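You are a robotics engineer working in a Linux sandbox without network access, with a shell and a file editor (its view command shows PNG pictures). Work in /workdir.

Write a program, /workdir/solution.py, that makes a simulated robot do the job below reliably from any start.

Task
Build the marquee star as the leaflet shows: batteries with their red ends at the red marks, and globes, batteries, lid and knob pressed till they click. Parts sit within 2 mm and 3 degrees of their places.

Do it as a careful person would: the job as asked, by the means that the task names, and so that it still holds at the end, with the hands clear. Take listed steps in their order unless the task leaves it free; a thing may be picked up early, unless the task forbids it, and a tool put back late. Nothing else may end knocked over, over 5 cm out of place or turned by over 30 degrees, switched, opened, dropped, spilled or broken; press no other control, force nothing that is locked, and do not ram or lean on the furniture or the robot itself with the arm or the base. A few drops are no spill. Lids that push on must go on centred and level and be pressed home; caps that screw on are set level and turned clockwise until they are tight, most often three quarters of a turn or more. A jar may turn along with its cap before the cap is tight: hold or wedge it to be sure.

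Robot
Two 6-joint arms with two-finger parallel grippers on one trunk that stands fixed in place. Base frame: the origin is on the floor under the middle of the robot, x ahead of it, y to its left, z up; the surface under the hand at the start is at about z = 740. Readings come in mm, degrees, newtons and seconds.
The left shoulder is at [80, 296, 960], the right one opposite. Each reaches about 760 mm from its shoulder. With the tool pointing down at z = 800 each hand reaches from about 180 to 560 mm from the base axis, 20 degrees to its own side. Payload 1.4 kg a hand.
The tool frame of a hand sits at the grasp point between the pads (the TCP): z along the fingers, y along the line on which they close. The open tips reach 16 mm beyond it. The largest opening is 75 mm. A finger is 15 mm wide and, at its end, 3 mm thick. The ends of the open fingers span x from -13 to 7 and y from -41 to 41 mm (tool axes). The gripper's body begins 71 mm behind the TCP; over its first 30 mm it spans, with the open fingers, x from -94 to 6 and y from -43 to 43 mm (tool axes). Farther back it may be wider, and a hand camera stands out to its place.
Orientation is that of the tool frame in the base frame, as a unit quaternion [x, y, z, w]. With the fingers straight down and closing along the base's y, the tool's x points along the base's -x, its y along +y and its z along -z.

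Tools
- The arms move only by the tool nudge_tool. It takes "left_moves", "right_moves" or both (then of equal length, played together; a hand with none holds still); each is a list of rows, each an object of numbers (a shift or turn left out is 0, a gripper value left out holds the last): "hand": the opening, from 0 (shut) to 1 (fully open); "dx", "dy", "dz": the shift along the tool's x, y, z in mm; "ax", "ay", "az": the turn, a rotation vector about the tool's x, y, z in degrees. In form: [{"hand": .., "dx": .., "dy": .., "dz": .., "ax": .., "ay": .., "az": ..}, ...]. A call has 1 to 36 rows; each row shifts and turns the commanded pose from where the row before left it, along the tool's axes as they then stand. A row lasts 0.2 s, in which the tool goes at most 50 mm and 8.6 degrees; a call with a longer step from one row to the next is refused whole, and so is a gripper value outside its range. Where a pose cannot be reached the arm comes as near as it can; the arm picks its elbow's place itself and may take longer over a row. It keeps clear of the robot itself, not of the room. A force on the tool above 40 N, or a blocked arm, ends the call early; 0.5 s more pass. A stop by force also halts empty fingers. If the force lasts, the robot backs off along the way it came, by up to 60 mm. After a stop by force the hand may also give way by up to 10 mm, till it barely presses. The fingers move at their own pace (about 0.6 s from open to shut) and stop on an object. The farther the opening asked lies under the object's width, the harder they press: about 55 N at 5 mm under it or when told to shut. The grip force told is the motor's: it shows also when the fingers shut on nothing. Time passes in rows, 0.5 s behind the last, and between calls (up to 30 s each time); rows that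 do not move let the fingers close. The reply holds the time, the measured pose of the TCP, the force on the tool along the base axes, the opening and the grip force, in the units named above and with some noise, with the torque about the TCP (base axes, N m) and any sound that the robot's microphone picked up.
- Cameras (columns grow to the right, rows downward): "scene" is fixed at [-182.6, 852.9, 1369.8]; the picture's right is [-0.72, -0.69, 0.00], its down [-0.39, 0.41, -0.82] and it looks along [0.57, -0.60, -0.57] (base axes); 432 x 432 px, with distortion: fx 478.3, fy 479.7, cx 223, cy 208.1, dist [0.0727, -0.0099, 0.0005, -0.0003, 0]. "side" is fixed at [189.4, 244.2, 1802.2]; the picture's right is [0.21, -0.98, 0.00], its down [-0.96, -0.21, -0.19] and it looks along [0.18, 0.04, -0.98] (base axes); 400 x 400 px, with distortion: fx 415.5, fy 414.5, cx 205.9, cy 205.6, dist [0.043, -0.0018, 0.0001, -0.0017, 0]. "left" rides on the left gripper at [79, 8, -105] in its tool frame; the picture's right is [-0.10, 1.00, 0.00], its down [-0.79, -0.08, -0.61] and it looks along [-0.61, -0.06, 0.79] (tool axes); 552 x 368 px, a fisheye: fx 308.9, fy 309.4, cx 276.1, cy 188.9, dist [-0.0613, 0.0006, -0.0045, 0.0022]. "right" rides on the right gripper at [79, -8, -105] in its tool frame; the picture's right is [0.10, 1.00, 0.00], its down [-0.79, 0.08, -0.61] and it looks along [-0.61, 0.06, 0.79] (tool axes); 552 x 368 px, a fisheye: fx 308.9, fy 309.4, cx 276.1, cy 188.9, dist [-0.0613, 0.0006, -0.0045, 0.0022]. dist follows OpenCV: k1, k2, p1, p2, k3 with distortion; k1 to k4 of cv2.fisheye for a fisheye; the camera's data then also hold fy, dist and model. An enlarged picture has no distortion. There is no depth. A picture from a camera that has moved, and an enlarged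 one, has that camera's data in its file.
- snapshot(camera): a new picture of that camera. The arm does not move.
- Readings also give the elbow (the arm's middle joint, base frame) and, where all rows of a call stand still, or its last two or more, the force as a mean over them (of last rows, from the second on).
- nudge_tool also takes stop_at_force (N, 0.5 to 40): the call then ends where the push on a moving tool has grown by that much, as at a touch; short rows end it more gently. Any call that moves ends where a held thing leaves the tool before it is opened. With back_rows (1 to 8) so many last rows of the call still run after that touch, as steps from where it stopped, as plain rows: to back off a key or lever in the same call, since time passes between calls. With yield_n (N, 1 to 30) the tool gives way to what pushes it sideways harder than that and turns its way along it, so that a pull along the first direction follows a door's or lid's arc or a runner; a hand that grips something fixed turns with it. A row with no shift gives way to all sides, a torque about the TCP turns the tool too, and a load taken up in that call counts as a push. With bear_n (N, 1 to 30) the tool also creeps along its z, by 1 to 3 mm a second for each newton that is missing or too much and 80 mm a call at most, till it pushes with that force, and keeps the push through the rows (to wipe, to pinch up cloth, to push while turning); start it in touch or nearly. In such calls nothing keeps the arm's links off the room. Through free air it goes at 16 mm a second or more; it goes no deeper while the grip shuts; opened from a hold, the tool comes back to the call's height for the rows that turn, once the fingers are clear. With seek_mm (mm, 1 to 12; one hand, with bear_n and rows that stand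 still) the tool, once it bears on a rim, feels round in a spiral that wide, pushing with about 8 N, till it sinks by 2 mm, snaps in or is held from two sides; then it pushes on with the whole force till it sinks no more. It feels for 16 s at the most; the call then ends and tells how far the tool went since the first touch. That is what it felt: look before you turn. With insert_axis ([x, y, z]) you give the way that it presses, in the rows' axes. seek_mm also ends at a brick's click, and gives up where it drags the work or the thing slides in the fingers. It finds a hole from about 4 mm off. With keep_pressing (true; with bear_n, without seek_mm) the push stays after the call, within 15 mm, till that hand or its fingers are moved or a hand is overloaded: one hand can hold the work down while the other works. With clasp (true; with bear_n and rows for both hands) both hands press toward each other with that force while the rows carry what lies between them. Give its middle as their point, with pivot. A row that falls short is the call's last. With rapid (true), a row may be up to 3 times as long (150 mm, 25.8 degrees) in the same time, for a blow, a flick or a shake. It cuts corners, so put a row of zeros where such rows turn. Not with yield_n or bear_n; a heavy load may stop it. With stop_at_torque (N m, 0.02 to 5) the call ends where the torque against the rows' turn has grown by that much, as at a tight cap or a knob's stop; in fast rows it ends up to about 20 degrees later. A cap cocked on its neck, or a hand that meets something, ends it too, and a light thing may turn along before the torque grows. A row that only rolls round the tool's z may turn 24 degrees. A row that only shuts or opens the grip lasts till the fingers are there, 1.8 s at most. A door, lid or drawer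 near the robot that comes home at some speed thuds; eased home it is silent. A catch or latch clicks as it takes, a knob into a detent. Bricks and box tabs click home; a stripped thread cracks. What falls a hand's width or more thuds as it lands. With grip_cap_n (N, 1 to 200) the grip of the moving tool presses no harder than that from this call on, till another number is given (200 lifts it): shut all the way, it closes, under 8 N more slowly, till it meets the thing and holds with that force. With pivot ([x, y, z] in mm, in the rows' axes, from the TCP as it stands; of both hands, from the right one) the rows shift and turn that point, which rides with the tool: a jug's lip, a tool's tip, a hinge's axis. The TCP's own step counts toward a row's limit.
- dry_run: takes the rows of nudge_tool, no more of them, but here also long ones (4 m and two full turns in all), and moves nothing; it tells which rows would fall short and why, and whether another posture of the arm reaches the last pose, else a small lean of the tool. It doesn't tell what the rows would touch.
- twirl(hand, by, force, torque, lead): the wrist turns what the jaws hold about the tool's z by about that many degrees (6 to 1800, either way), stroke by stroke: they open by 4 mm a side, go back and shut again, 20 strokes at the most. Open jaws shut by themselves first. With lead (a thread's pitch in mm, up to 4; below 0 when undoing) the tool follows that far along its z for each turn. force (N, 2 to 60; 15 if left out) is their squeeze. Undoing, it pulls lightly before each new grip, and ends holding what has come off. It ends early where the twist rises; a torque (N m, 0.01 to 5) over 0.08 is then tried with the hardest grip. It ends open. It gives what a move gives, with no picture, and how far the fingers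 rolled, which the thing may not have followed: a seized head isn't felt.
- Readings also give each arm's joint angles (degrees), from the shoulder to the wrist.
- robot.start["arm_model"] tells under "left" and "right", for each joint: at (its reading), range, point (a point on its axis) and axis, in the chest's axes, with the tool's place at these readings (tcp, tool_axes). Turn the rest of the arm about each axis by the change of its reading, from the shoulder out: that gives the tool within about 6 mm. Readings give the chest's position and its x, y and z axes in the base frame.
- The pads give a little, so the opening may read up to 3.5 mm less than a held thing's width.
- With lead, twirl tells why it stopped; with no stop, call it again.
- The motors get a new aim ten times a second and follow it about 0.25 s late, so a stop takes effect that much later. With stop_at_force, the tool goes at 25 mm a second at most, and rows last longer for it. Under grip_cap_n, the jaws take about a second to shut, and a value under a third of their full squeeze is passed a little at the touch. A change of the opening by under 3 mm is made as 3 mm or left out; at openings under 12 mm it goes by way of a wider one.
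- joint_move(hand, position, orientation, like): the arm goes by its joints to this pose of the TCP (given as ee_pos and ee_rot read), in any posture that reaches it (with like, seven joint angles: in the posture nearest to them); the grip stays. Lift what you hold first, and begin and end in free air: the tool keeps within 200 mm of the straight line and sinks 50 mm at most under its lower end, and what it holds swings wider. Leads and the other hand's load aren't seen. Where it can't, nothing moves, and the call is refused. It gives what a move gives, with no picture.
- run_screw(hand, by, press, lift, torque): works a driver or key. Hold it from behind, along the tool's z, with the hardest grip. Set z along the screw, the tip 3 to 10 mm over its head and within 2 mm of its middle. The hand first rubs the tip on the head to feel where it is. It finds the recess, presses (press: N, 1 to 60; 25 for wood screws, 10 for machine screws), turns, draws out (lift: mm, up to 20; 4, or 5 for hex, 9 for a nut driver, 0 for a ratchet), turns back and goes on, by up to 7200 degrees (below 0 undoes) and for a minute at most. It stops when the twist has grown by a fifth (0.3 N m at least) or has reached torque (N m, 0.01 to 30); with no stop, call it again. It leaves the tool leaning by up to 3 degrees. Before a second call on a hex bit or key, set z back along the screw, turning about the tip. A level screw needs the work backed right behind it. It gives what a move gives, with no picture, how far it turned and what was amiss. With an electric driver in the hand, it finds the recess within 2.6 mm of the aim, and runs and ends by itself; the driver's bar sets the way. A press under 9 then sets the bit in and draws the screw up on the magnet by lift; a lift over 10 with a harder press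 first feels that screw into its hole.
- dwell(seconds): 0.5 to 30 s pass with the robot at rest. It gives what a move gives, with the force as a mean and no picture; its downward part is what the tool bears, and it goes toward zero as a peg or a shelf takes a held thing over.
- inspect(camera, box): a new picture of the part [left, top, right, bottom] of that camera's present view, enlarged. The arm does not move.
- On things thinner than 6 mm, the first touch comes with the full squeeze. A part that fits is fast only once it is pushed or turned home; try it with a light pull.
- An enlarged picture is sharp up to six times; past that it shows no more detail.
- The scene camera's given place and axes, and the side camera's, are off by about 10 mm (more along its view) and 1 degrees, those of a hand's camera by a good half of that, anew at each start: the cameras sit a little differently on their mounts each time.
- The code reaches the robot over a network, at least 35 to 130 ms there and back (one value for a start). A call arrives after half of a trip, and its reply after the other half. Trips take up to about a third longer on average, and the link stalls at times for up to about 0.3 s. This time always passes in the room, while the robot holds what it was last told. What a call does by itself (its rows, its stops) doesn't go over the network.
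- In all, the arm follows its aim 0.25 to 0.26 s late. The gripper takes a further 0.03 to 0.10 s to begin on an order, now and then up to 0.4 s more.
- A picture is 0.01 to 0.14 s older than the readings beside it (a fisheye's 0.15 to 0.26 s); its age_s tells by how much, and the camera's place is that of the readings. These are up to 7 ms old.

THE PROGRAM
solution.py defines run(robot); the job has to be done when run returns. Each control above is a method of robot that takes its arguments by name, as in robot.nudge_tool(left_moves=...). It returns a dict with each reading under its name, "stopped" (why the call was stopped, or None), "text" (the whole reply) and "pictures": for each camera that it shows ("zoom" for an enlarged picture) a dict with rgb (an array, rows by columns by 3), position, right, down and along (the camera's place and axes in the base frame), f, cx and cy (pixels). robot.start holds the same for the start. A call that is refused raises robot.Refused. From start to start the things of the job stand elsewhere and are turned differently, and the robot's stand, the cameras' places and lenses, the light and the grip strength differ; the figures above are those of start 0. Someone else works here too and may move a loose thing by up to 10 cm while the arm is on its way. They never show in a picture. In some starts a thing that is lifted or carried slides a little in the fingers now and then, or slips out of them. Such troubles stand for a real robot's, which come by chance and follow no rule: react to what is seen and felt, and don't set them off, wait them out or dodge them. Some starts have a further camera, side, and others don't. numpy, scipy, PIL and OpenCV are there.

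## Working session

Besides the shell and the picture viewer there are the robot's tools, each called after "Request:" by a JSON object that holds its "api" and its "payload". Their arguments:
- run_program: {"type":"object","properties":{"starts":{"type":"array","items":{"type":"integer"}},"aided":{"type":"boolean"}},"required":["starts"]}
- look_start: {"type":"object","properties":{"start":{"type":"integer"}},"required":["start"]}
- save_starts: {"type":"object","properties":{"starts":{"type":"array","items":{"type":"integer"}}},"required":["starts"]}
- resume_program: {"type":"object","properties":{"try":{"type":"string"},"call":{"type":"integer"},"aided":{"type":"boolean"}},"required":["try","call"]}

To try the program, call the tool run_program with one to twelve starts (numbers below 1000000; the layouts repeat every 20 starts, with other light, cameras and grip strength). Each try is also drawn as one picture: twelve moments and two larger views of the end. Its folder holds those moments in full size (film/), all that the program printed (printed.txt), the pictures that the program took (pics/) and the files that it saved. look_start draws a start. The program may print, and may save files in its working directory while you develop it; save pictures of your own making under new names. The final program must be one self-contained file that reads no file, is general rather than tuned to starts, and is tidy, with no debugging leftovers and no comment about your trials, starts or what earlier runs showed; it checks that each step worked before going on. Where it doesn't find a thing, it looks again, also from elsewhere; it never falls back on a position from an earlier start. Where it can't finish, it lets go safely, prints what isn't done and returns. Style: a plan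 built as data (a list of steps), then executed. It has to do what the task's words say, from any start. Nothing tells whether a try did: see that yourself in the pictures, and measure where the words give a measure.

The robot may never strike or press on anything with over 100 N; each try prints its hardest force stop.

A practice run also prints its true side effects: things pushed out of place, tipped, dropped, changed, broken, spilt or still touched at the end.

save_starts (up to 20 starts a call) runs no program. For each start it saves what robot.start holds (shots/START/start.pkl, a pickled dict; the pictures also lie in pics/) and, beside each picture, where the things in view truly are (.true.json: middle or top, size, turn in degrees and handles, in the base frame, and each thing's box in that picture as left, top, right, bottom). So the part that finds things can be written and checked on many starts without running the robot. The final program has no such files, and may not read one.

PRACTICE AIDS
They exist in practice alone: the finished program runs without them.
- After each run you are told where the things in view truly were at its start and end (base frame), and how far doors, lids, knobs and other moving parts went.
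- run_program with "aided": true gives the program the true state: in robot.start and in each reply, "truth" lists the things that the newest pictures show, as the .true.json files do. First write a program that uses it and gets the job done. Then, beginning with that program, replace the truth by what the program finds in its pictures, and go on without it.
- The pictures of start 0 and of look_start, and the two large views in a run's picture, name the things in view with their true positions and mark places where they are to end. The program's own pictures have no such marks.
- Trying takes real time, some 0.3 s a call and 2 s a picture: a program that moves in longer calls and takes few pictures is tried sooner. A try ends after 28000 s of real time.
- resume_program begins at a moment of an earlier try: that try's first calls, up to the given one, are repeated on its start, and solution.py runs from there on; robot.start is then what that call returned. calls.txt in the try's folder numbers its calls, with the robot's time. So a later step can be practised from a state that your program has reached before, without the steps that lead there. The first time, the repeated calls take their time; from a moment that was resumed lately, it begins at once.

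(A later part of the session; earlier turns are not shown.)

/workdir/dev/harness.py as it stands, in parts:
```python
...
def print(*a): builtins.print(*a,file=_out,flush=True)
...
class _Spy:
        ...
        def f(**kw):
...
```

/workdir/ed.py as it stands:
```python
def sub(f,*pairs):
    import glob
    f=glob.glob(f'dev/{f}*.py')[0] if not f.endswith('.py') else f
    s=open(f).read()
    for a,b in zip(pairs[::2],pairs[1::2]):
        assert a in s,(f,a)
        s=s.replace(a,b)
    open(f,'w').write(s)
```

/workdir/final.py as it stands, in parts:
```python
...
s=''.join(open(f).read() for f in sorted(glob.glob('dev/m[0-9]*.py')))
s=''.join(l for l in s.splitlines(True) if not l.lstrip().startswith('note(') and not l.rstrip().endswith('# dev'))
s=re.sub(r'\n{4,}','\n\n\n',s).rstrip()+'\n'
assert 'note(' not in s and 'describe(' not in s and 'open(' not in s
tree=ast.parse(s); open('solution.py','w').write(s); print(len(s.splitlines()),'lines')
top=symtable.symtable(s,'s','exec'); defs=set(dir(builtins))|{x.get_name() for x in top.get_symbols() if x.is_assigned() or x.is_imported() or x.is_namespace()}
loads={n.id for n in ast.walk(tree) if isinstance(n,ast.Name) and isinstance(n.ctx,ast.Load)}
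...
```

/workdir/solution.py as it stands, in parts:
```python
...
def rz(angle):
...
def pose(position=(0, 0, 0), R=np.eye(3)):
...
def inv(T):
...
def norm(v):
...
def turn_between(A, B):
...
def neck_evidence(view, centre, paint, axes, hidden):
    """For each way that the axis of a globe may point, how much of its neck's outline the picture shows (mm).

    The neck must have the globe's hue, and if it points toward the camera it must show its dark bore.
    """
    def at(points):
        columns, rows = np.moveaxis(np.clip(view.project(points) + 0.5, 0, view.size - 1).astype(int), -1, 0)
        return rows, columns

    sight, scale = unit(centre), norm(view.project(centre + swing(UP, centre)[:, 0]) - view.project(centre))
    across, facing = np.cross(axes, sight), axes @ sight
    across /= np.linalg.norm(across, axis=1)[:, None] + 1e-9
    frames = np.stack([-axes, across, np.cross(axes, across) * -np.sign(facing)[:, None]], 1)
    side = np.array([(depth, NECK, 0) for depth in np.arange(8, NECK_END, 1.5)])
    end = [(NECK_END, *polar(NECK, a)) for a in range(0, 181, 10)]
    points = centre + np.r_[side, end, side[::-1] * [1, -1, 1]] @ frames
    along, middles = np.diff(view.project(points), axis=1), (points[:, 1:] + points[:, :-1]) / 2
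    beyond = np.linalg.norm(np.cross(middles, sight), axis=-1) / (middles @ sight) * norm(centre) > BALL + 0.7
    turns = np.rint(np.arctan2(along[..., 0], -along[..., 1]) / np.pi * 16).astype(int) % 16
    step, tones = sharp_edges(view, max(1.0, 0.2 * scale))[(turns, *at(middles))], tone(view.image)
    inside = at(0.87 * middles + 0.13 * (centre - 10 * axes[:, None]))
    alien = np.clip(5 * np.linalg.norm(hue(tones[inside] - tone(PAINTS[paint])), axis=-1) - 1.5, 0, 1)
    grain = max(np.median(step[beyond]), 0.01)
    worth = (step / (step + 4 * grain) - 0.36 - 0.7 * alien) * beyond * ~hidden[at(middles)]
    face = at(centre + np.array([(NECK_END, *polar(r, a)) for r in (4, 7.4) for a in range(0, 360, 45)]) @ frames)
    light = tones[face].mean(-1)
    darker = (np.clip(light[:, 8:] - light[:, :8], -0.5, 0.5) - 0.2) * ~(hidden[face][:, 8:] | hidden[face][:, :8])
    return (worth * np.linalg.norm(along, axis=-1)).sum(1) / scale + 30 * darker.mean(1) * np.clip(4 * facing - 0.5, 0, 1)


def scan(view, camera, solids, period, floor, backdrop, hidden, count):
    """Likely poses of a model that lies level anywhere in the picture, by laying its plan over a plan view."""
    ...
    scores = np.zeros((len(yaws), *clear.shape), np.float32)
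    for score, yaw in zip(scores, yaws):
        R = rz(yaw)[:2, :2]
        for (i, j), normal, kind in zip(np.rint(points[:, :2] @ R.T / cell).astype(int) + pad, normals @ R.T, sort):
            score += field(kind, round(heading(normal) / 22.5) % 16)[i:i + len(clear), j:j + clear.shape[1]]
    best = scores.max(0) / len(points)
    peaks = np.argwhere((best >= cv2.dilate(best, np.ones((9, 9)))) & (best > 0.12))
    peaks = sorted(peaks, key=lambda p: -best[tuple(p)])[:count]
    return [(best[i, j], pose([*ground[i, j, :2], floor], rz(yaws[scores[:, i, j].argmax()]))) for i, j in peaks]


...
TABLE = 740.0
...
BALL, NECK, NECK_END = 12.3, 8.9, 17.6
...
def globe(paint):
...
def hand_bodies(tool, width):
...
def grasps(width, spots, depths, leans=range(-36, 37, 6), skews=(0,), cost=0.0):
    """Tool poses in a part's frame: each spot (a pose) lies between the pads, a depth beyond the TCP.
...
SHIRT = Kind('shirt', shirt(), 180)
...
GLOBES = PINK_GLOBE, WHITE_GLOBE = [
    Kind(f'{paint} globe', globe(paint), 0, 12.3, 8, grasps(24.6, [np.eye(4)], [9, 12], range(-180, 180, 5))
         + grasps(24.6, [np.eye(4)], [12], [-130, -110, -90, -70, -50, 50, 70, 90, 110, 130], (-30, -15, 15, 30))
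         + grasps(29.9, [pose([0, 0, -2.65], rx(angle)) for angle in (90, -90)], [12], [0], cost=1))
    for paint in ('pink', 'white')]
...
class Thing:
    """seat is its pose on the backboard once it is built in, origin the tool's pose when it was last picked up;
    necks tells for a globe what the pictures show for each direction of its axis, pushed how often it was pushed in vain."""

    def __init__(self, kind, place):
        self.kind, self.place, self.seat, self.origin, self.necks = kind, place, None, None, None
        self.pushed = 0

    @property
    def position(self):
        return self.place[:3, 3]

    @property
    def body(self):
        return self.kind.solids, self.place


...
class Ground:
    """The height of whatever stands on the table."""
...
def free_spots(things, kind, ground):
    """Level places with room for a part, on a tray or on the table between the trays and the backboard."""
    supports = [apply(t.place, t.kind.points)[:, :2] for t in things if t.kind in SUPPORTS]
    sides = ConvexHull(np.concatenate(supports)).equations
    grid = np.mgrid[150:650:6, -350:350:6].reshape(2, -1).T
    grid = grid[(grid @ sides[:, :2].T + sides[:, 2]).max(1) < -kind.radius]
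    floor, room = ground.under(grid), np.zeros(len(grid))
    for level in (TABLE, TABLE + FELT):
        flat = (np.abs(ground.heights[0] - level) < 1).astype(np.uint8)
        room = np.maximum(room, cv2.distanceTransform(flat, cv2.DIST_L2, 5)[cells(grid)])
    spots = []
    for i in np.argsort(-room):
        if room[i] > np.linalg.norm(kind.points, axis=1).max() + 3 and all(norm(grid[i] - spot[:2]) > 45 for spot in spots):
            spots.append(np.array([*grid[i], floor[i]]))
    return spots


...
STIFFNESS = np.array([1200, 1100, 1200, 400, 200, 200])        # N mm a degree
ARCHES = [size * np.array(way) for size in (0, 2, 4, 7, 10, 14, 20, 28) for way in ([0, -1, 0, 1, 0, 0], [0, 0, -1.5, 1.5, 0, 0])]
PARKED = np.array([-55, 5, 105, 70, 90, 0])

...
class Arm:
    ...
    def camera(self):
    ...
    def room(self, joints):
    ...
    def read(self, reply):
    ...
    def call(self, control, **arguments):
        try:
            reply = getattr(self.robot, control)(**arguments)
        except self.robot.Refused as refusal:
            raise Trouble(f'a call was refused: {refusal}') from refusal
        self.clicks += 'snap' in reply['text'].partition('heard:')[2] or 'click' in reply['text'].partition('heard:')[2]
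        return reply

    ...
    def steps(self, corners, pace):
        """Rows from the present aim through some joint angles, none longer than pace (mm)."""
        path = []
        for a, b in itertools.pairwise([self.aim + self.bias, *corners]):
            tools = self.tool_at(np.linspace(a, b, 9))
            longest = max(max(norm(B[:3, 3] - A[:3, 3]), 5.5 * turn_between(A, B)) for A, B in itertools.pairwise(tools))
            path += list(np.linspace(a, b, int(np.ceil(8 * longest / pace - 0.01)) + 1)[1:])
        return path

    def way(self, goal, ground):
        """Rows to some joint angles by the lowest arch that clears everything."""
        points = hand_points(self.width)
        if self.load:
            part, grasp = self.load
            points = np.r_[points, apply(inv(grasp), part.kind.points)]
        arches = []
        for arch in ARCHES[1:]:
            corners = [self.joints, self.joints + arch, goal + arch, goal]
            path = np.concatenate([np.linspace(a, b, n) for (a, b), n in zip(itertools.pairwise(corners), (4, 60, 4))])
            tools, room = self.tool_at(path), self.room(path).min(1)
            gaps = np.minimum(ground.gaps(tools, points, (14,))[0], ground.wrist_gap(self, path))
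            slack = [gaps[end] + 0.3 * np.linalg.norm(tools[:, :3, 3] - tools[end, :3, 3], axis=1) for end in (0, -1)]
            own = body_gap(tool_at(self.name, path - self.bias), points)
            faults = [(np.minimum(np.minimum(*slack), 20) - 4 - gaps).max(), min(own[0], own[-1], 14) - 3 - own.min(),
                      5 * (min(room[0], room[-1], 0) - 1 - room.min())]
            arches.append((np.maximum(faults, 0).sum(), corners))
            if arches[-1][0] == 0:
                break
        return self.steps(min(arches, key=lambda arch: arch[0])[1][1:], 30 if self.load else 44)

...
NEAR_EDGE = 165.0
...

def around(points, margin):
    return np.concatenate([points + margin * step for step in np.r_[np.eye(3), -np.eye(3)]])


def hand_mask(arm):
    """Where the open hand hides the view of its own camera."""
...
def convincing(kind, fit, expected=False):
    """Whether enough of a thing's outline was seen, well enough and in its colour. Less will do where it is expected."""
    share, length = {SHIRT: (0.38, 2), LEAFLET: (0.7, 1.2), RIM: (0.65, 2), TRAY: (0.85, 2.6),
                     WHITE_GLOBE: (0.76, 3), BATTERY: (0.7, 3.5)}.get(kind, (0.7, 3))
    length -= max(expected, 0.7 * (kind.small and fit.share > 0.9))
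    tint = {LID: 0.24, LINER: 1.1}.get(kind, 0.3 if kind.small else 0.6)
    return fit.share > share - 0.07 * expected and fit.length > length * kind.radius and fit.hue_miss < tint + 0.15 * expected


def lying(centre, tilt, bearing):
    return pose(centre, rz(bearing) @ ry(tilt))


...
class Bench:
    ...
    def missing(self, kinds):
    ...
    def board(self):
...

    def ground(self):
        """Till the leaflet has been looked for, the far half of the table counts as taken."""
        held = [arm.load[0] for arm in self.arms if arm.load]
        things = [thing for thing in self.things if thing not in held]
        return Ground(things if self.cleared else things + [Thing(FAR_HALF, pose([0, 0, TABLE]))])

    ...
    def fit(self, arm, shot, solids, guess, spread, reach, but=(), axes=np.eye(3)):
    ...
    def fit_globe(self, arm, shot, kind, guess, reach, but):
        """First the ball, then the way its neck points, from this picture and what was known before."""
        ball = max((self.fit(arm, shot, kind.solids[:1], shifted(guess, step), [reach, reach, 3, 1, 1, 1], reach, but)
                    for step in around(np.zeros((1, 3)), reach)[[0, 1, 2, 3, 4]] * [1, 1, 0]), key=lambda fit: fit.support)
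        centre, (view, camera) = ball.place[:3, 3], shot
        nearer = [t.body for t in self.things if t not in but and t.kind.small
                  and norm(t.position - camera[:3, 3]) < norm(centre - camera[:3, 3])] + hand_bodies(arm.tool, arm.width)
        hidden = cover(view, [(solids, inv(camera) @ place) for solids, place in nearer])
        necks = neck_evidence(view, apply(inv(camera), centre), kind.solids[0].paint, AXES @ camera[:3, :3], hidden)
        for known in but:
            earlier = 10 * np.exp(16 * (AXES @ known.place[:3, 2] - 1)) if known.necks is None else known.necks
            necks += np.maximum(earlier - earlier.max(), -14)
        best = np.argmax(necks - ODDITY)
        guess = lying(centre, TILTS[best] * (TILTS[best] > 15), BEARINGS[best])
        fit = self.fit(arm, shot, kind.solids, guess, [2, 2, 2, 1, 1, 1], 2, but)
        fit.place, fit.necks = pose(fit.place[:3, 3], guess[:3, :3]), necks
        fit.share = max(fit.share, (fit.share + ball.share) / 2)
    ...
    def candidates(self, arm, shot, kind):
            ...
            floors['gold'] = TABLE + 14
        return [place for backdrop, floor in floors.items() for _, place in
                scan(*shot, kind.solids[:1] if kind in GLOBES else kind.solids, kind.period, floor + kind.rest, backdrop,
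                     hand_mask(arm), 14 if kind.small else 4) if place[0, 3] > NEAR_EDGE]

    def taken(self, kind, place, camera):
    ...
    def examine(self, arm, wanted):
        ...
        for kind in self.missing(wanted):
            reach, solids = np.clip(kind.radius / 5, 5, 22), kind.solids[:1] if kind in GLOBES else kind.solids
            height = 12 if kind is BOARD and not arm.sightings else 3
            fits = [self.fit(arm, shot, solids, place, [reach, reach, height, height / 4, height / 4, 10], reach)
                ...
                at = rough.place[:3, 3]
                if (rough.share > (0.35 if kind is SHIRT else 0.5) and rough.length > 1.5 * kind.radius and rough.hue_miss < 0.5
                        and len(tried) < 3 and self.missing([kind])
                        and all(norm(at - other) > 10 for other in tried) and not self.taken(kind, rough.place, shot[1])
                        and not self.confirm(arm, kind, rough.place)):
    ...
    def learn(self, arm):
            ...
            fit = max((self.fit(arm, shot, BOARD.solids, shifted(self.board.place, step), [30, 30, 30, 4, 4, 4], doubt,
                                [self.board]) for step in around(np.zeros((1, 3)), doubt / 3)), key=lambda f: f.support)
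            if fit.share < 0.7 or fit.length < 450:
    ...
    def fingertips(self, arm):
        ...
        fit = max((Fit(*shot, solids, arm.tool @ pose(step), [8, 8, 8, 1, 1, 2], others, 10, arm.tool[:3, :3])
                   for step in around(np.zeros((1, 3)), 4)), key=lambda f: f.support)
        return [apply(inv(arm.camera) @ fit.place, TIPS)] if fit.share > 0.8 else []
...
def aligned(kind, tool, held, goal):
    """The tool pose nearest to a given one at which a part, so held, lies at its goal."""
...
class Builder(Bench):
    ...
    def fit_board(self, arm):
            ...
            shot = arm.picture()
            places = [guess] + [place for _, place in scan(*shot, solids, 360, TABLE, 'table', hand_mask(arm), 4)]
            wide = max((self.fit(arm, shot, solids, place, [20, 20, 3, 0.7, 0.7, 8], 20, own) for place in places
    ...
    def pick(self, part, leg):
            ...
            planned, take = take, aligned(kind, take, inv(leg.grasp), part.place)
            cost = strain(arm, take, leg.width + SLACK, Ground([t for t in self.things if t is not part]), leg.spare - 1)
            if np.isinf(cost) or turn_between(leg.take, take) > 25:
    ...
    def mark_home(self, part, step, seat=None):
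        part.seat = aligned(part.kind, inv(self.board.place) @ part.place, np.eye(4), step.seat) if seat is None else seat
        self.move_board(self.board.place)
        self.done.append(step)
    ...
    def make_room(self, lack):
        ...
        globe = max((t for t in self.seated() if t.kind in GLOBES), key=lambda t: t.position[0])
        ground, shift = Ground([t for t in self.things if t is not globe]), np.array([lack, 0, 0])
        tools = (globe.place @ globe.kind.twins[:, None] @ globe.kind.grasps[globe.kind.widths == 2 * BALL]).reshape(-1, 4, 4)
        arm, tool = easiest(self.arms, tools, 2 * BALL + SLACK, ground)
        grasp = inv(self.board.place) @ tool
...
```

```bash
cd /workdir && cat > /tmp/e.py <<'EOF'
exec(open('ed.py').read())
sub('m3','''    return (worth * np.linalg.norm(along, axis=-1)).sum(1) / scale + 30 * darker.mean(1) * np.clip(4 * facing - 0.5, 0, 1)
''','''    bore = 30 * darker.mean(1) * np.clip(4 * facing - 0.5, 0, 1)
    return (worth * np.linalg.norm(along, axis=-1)).sum(1) / scale + bore
''')
sub('m6','''    """seat is its pose on the backboard once it is built in, origin the tool's pose when it was last picked up;
    necks tells for a globe what the pictures show for each direction of its axis, pushed how often it was pushed in vain."""
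''','''    """seat is its pose on the backboard once it is built in, origin the tool's pose when it was last picked up,
    and pushed how often it was pushed since. necks tells what the pictures show for each direction of a globe's axis.
    """
''','''    spots = []
    for i in np.argsort(-room):
        if room[i] > np.linalg.norm(kind.points, axis=1).max() + 3 and all(norm(grid[i] - spot[:2]) > 45 for spot in spots):
''','''    spots, needed = [], np.linalg.norm(kind.points, axis=1).max() + 3
    for i in np.argsort(-room):
        if room[i] > needed and all(norm(grid[i] - spot[:2]) > 45 for spot in spots):
''')
sub('m7','''ARCHES = [size * np.array(way) for size in (0, 2, 4, 7, 10, 14, 20, 28) for way in ([0, -1, 0, 1, 0, 0], [0, 0, -1.5, 1.5, 0, 0])]
''','''ARCHES = [np.zeros(6)] + [size * np.array(way) for size in (2, 4, 7, 10, 14, 20, 28)
                          for way in ([0, -1, 0, 1, 0, 0], [0, 0, -1.5, 1.5, 0, 0])]
''','ARCHES[1:]','ARCHES','''            longest = max(max(norm(B[:3, 3] - A[:3, 3]), 5.5 * turn_between(A, B)) for A, B in itertools.pairwise(tools))
''','''            longest = max(max(norm(B[:3, 3] - A[:3, 3]), 5.5 * turn_between(A, B))
                          for A, B in itertools.pairwise(tools))
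''','''        self.clicks += 'snap' in reply['text'].partition('heard:')[2] or 'click' in reply['text'].partition('heard:')[2]
''','''        heard = reply['text'].partition('heard:')[2]
        self.clicks += 'snap' in heard or 'click' in heard
''')
sub('m8','''    """Whether enough of a thing's outline was seen, well enough and in its colour. Less will do where it is expected."""
''','''    """Whether enough of a thing's outline was seen, and in its colour. Less will do where it is expected."""
''','''    return fit.share > share - 0.07 * expected and fit.length > length * kind.radius and fit.hue_miss < tint + 0.15 * expected
''','''    return (fit.share > share - 0.07 * expected and fit.length > length * kind.radius
            and fit.hue_miss < tint + 0.15 * expected)
''','''                    for step in around(np.zeros((1, 3)), reach)[[0, 1, 2, 3, 4]] * [1, 1, 0]), key=lambda fit: fit.support)
''','''                    for step in reach * STEPS[:5] * [1, 1, 0]), key=lambda fit: fit.support)
''','''                  and norm(t.position - camera[:3, 3]) < norm(centre - camera[:3, 3])] + hand_bodies(arm.tool, arm.width)
''','''                  and norm(t.position - camera[:3, 3]) < norm(centre - camera[:3, 3])]
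        nearer += hand_bodies(arm.tool, arm.width)
''','''        return [place for backdrop, floor in floors.items() for _, place in
                scan(*shot, kind.solids[:1] if kind in GLOBES else kind.solids, kind.period, floor + kind.rest, backdrop,
                     hand_mask(arm), 14 if kind.small else 4) if place[0, 3] > NEAR_EDGE]
''','''        hidden, count = hand_mask(arm), 14 if kind.small else 4
        return [place for backdrop, floor in floors.items()
                for place in scan(*shot, plain(kind), kind.period, floor + kind.rest, backdrop, hidden, count)
                if place[0, 3] > NEAR_EDGE]
''','''            reach, solids = np.clip(kind.radius / 5, 5, 22), kind.solids[:1] if kind in GLOBES else kind.solids
''','''            reach, solids = np.clip(kind.radius / 5, 5, 22), plain(kind)
''','''                if (rough.share > (0.35 if kind is SHIRT else 0.5) and rough.length > 1.5 * kind.radius and rough.hue_miss < 0.5
                        and len(tried) < 3 and self.missing([kind])
''','''                if (rough.share > (0.35 if kind is SHIRT else 0.5) and rough.length > 1.5 * kind.radius
                        and rough.hue_miss < 0.5 and len(tried) < 3 and self.missing([kind])
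''','''def lying(centre''','''def plain(kind):
    """The solids by which a thing is sought: of a globe only the ball, since its neck may point anywhere."""
    return kind.solids[:1] if kind in GLOBES else kind.solids


def lying(centre''','self.fit(arm, shot, kind.solids[:1], shifted','self.fit(arm, shot, plain(kind), shifted',
'''

def around(points, margin):
    return np.concatenate([points + margin * step for step in np.r_[np.eye(3), -np.eye(3)]])
''','''STEPS = np.r_[np.eye(3), -np.eye(3)]


def around(points, margin):
    return np.concatenate([points + margin * step for step in STEPS])
''','for step in around(np.zeros((1, 3)), doubt / 3)), key=lambda f: f.support)','for step in doubt / 3 * STEPS), key=lambda fit: fit.support)',
'for step in around(np.zeros((1, 3)), 4)), key=lambda f: f.support)','for step in 4 * STEPS), key=lambda fit: fit.support)',
'''    def ground(self):
''','''    def ground(self, but=None):
''','''        things = [thing for thing in self.things if thing not in held]
''','''        things = [thing for thing in self.things if thing not in held and thing is not but]
''')
sub('m3','''    return [(best[i, j], pose([*ground[i, j, :2], floor], rz(yaws[scores[:, i, j].argmax()]))) for i, j in peaks]
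''','''    return [pose([*ground[i, j, :2], floor], rz(yaws[scores[:, i, j].argmax()])) for i, j in peaks]
''')
sub('m9',"[guess] + [place for _, place in scan(*shot, solids, 360, TABLE, 'table', hand_mask(arm), 4)]","[guess] + scan(*shot, solids, 360, TABLE, 'table', hand_mask(arm), 4)",
'Ground([t for t in self.things if t is not part])','self.ground(but=part)','Ground([t for t in self.things if t is not globe])','self.ground(but=globe)',
'''        part.seat = aligned(part.kind, inv(self.board.place) @ part.place, np.eye(4), step.seat) if seat is None else seat
''','''        nominal = aligned(part.kind, inv(self.board.place) @ part.place, np.eye(4), step.seat)
        part.seat = nominal if seat is None else seat
''','''        tools = (globe.place @ globe.kind.twins[:, None] @ globe.kind.grasps[globe.kind.widths == 2 * BALL]).reshape(-1, 4, 4)
''','''        round_ball = globe.kind.grasps[globe.kind.widths == 2 * BALL]
        tools = (globe.place @ globe.kind.twins[:, None] @ round_ball).reshape(-1, 4, 4)
''')
EOF
python3 /tmp/e.py && grep -n "scan(" dev/m*.py | cut -c1-160; python3 build.py x1 && python3 final.py && python3 -c "
import solution as s; print(len(s.PLAN), s.STEPS[:5], len(s.ARCHES))" && sed -n 1,22p solution.py && tail -75 solution.py
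```

```text
dev/m3_vision.py:273:def scan(view, camera, solids, period, floor, backdrop, hidden, count):
dev/m8_look.py:211:                for place in scan(*shot, plain(kind), kind.period, floor + kind.rest, backdrop, hidden, count)
dev/m9_build.py:67:            places = [guess] + scan(*shot, solids, 360, TABLE, 'table', hand_mask(arm), 4)
2091 lines
1993 lines
undefined set()
unused globals ['run']
unused attrs set()
unused locals scan {'score'}
unused locals corners {'eye'}
12 [[ 1.  0.  0.]
 [ 0.  1.  0.]
 [ 0.  0.  1.]
 [-1. -0. -0.]
 [-0. -1. -0.]] 15
"""Builds the marquee star.

The hand cameras find each thing by fitting the outline of its model to the picture. Looks at the backboard from
several sides teach the arms how their readings err. PLAN, at the end of this file, is then carried out step by step:
a part is looked at, taken, looked at in the fingers and brought to its seat, by way of a place where it is set down
and taken anew if no single grasp will do. A step is done when its part has clicked or is seen to lie right.
"""

import contextlib
import functools
import itertools
import re
from dataclasses import dataclass

import cv2
import numpy as np
from scipy.optimize import least_squares
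from scipy.spatial import ConvexHull
from scipy.spatial.transform import Rotation

# ----------------------------------------------------------------------------
# Poses (4 x 4 matrices, mm) and turns (degrees)
        count = len(self.done)
        for _ in range(24):
            try:
                self.clear_hands()
                self.find_lost()
                steps.sort(key=lambda step: (not self.lodged(step), not self.strays(step.kind)))
                self.advance(steps[0])
            except Trouble as trouble:
                print(f'{steps[0].title}: {trouble}')
                steps = steps[1:] + steps[:1]
            if len(self.done) > count:
                return self.done[-1]
        raise Trouble('it takes too many tries')

    def withdraw(self):
        self.clear_hands()
        self.use(None)


def persist(title, action):
    """Try something up to three times, and tell whether it worked."""
    for _ in range(3):
        try:
            action()
            return True
        except Trouble as trouble:
            print(f'{title}: {trouble}')
    return False


# ----------------------------------------------------------------------------
# The plan, in the leaflet's order. Seats are given in the backboard's frame
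# ----------------------------------------------------------------------------

@dataclass(eq=False)
class Step:
    """Within a stage the order is free. A part with a loose height is let go that high above its seat, and then
    pushed home with the fingertips."""
    stage: int
    title: str
    kind: Kind
    seat: np.ndarray
    clicks: bool = True
    loose: float = 0.0


PLAN = [
    Step(1, 'glitter liner over the sockets', LINER, pose([0, 0, 11.4]), clicks=False),
    Step(2, 'rim round the liner', RIM, pose([0, 0, 5]), clicks=False),
    Step(3, 'white globe at the top', WHITE_GLOBE, pose([*SOCKETS[0], 31.5])),
    Step(3, 'pink globe on the left', PINK_GLOBE, pose([*SOCKETS[1], 31.5])),
    Step(3, 'pink globe on the right', PINK_GLOBE, pose([*SOCKETS[2], 31.5])),
    Step(3, 'white globe at the lower left', WHITE_GLOBE, pose([*SOCKETS[3], 31.5])),
    Step(3, 'white globe at the lower right', WHITE_GLOBE, pose([*SOCKETS[4], 31.5])),
    Step(4, 'middle battery', BATTERY, pose([*SLOTS[1], 14.5]), loose=8),
    Step(4, 'upper battery', BATTERY, pose([*SLOTS[0], 14.5]), loose=8),
    Step(4, 'lower battery', BATTERY, pose([*SLOTS[2], 14.5]), loose=8),
    Step(5, 'battery lid', LID, pose([*SLOTS[1], 16])),
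    Step(6, 'dimmer knob', KNOB, pose([*SHAFT, 11.2])),
]


def run(robot):
    builder, to_do = Builder(robot), list(PLAN)
    try:
        if not persist('looking round', builder.survey):
            raise Trouble('the things cannot be made out')
        while to_do:
            step = builder.carry_out([step for step in to_do if step.stage == to_do[0].stage])
            to_do.remove(step)
            print(f'done: {step.title}')
    except Exception as trouble:      # whatever it is, the hands must still let go
        print(f'stopped: {trouble}')
        print('not done: ' + ', '.join(step.title for step in to_do))
    persist('withdrawing', builder.withdraw)
```

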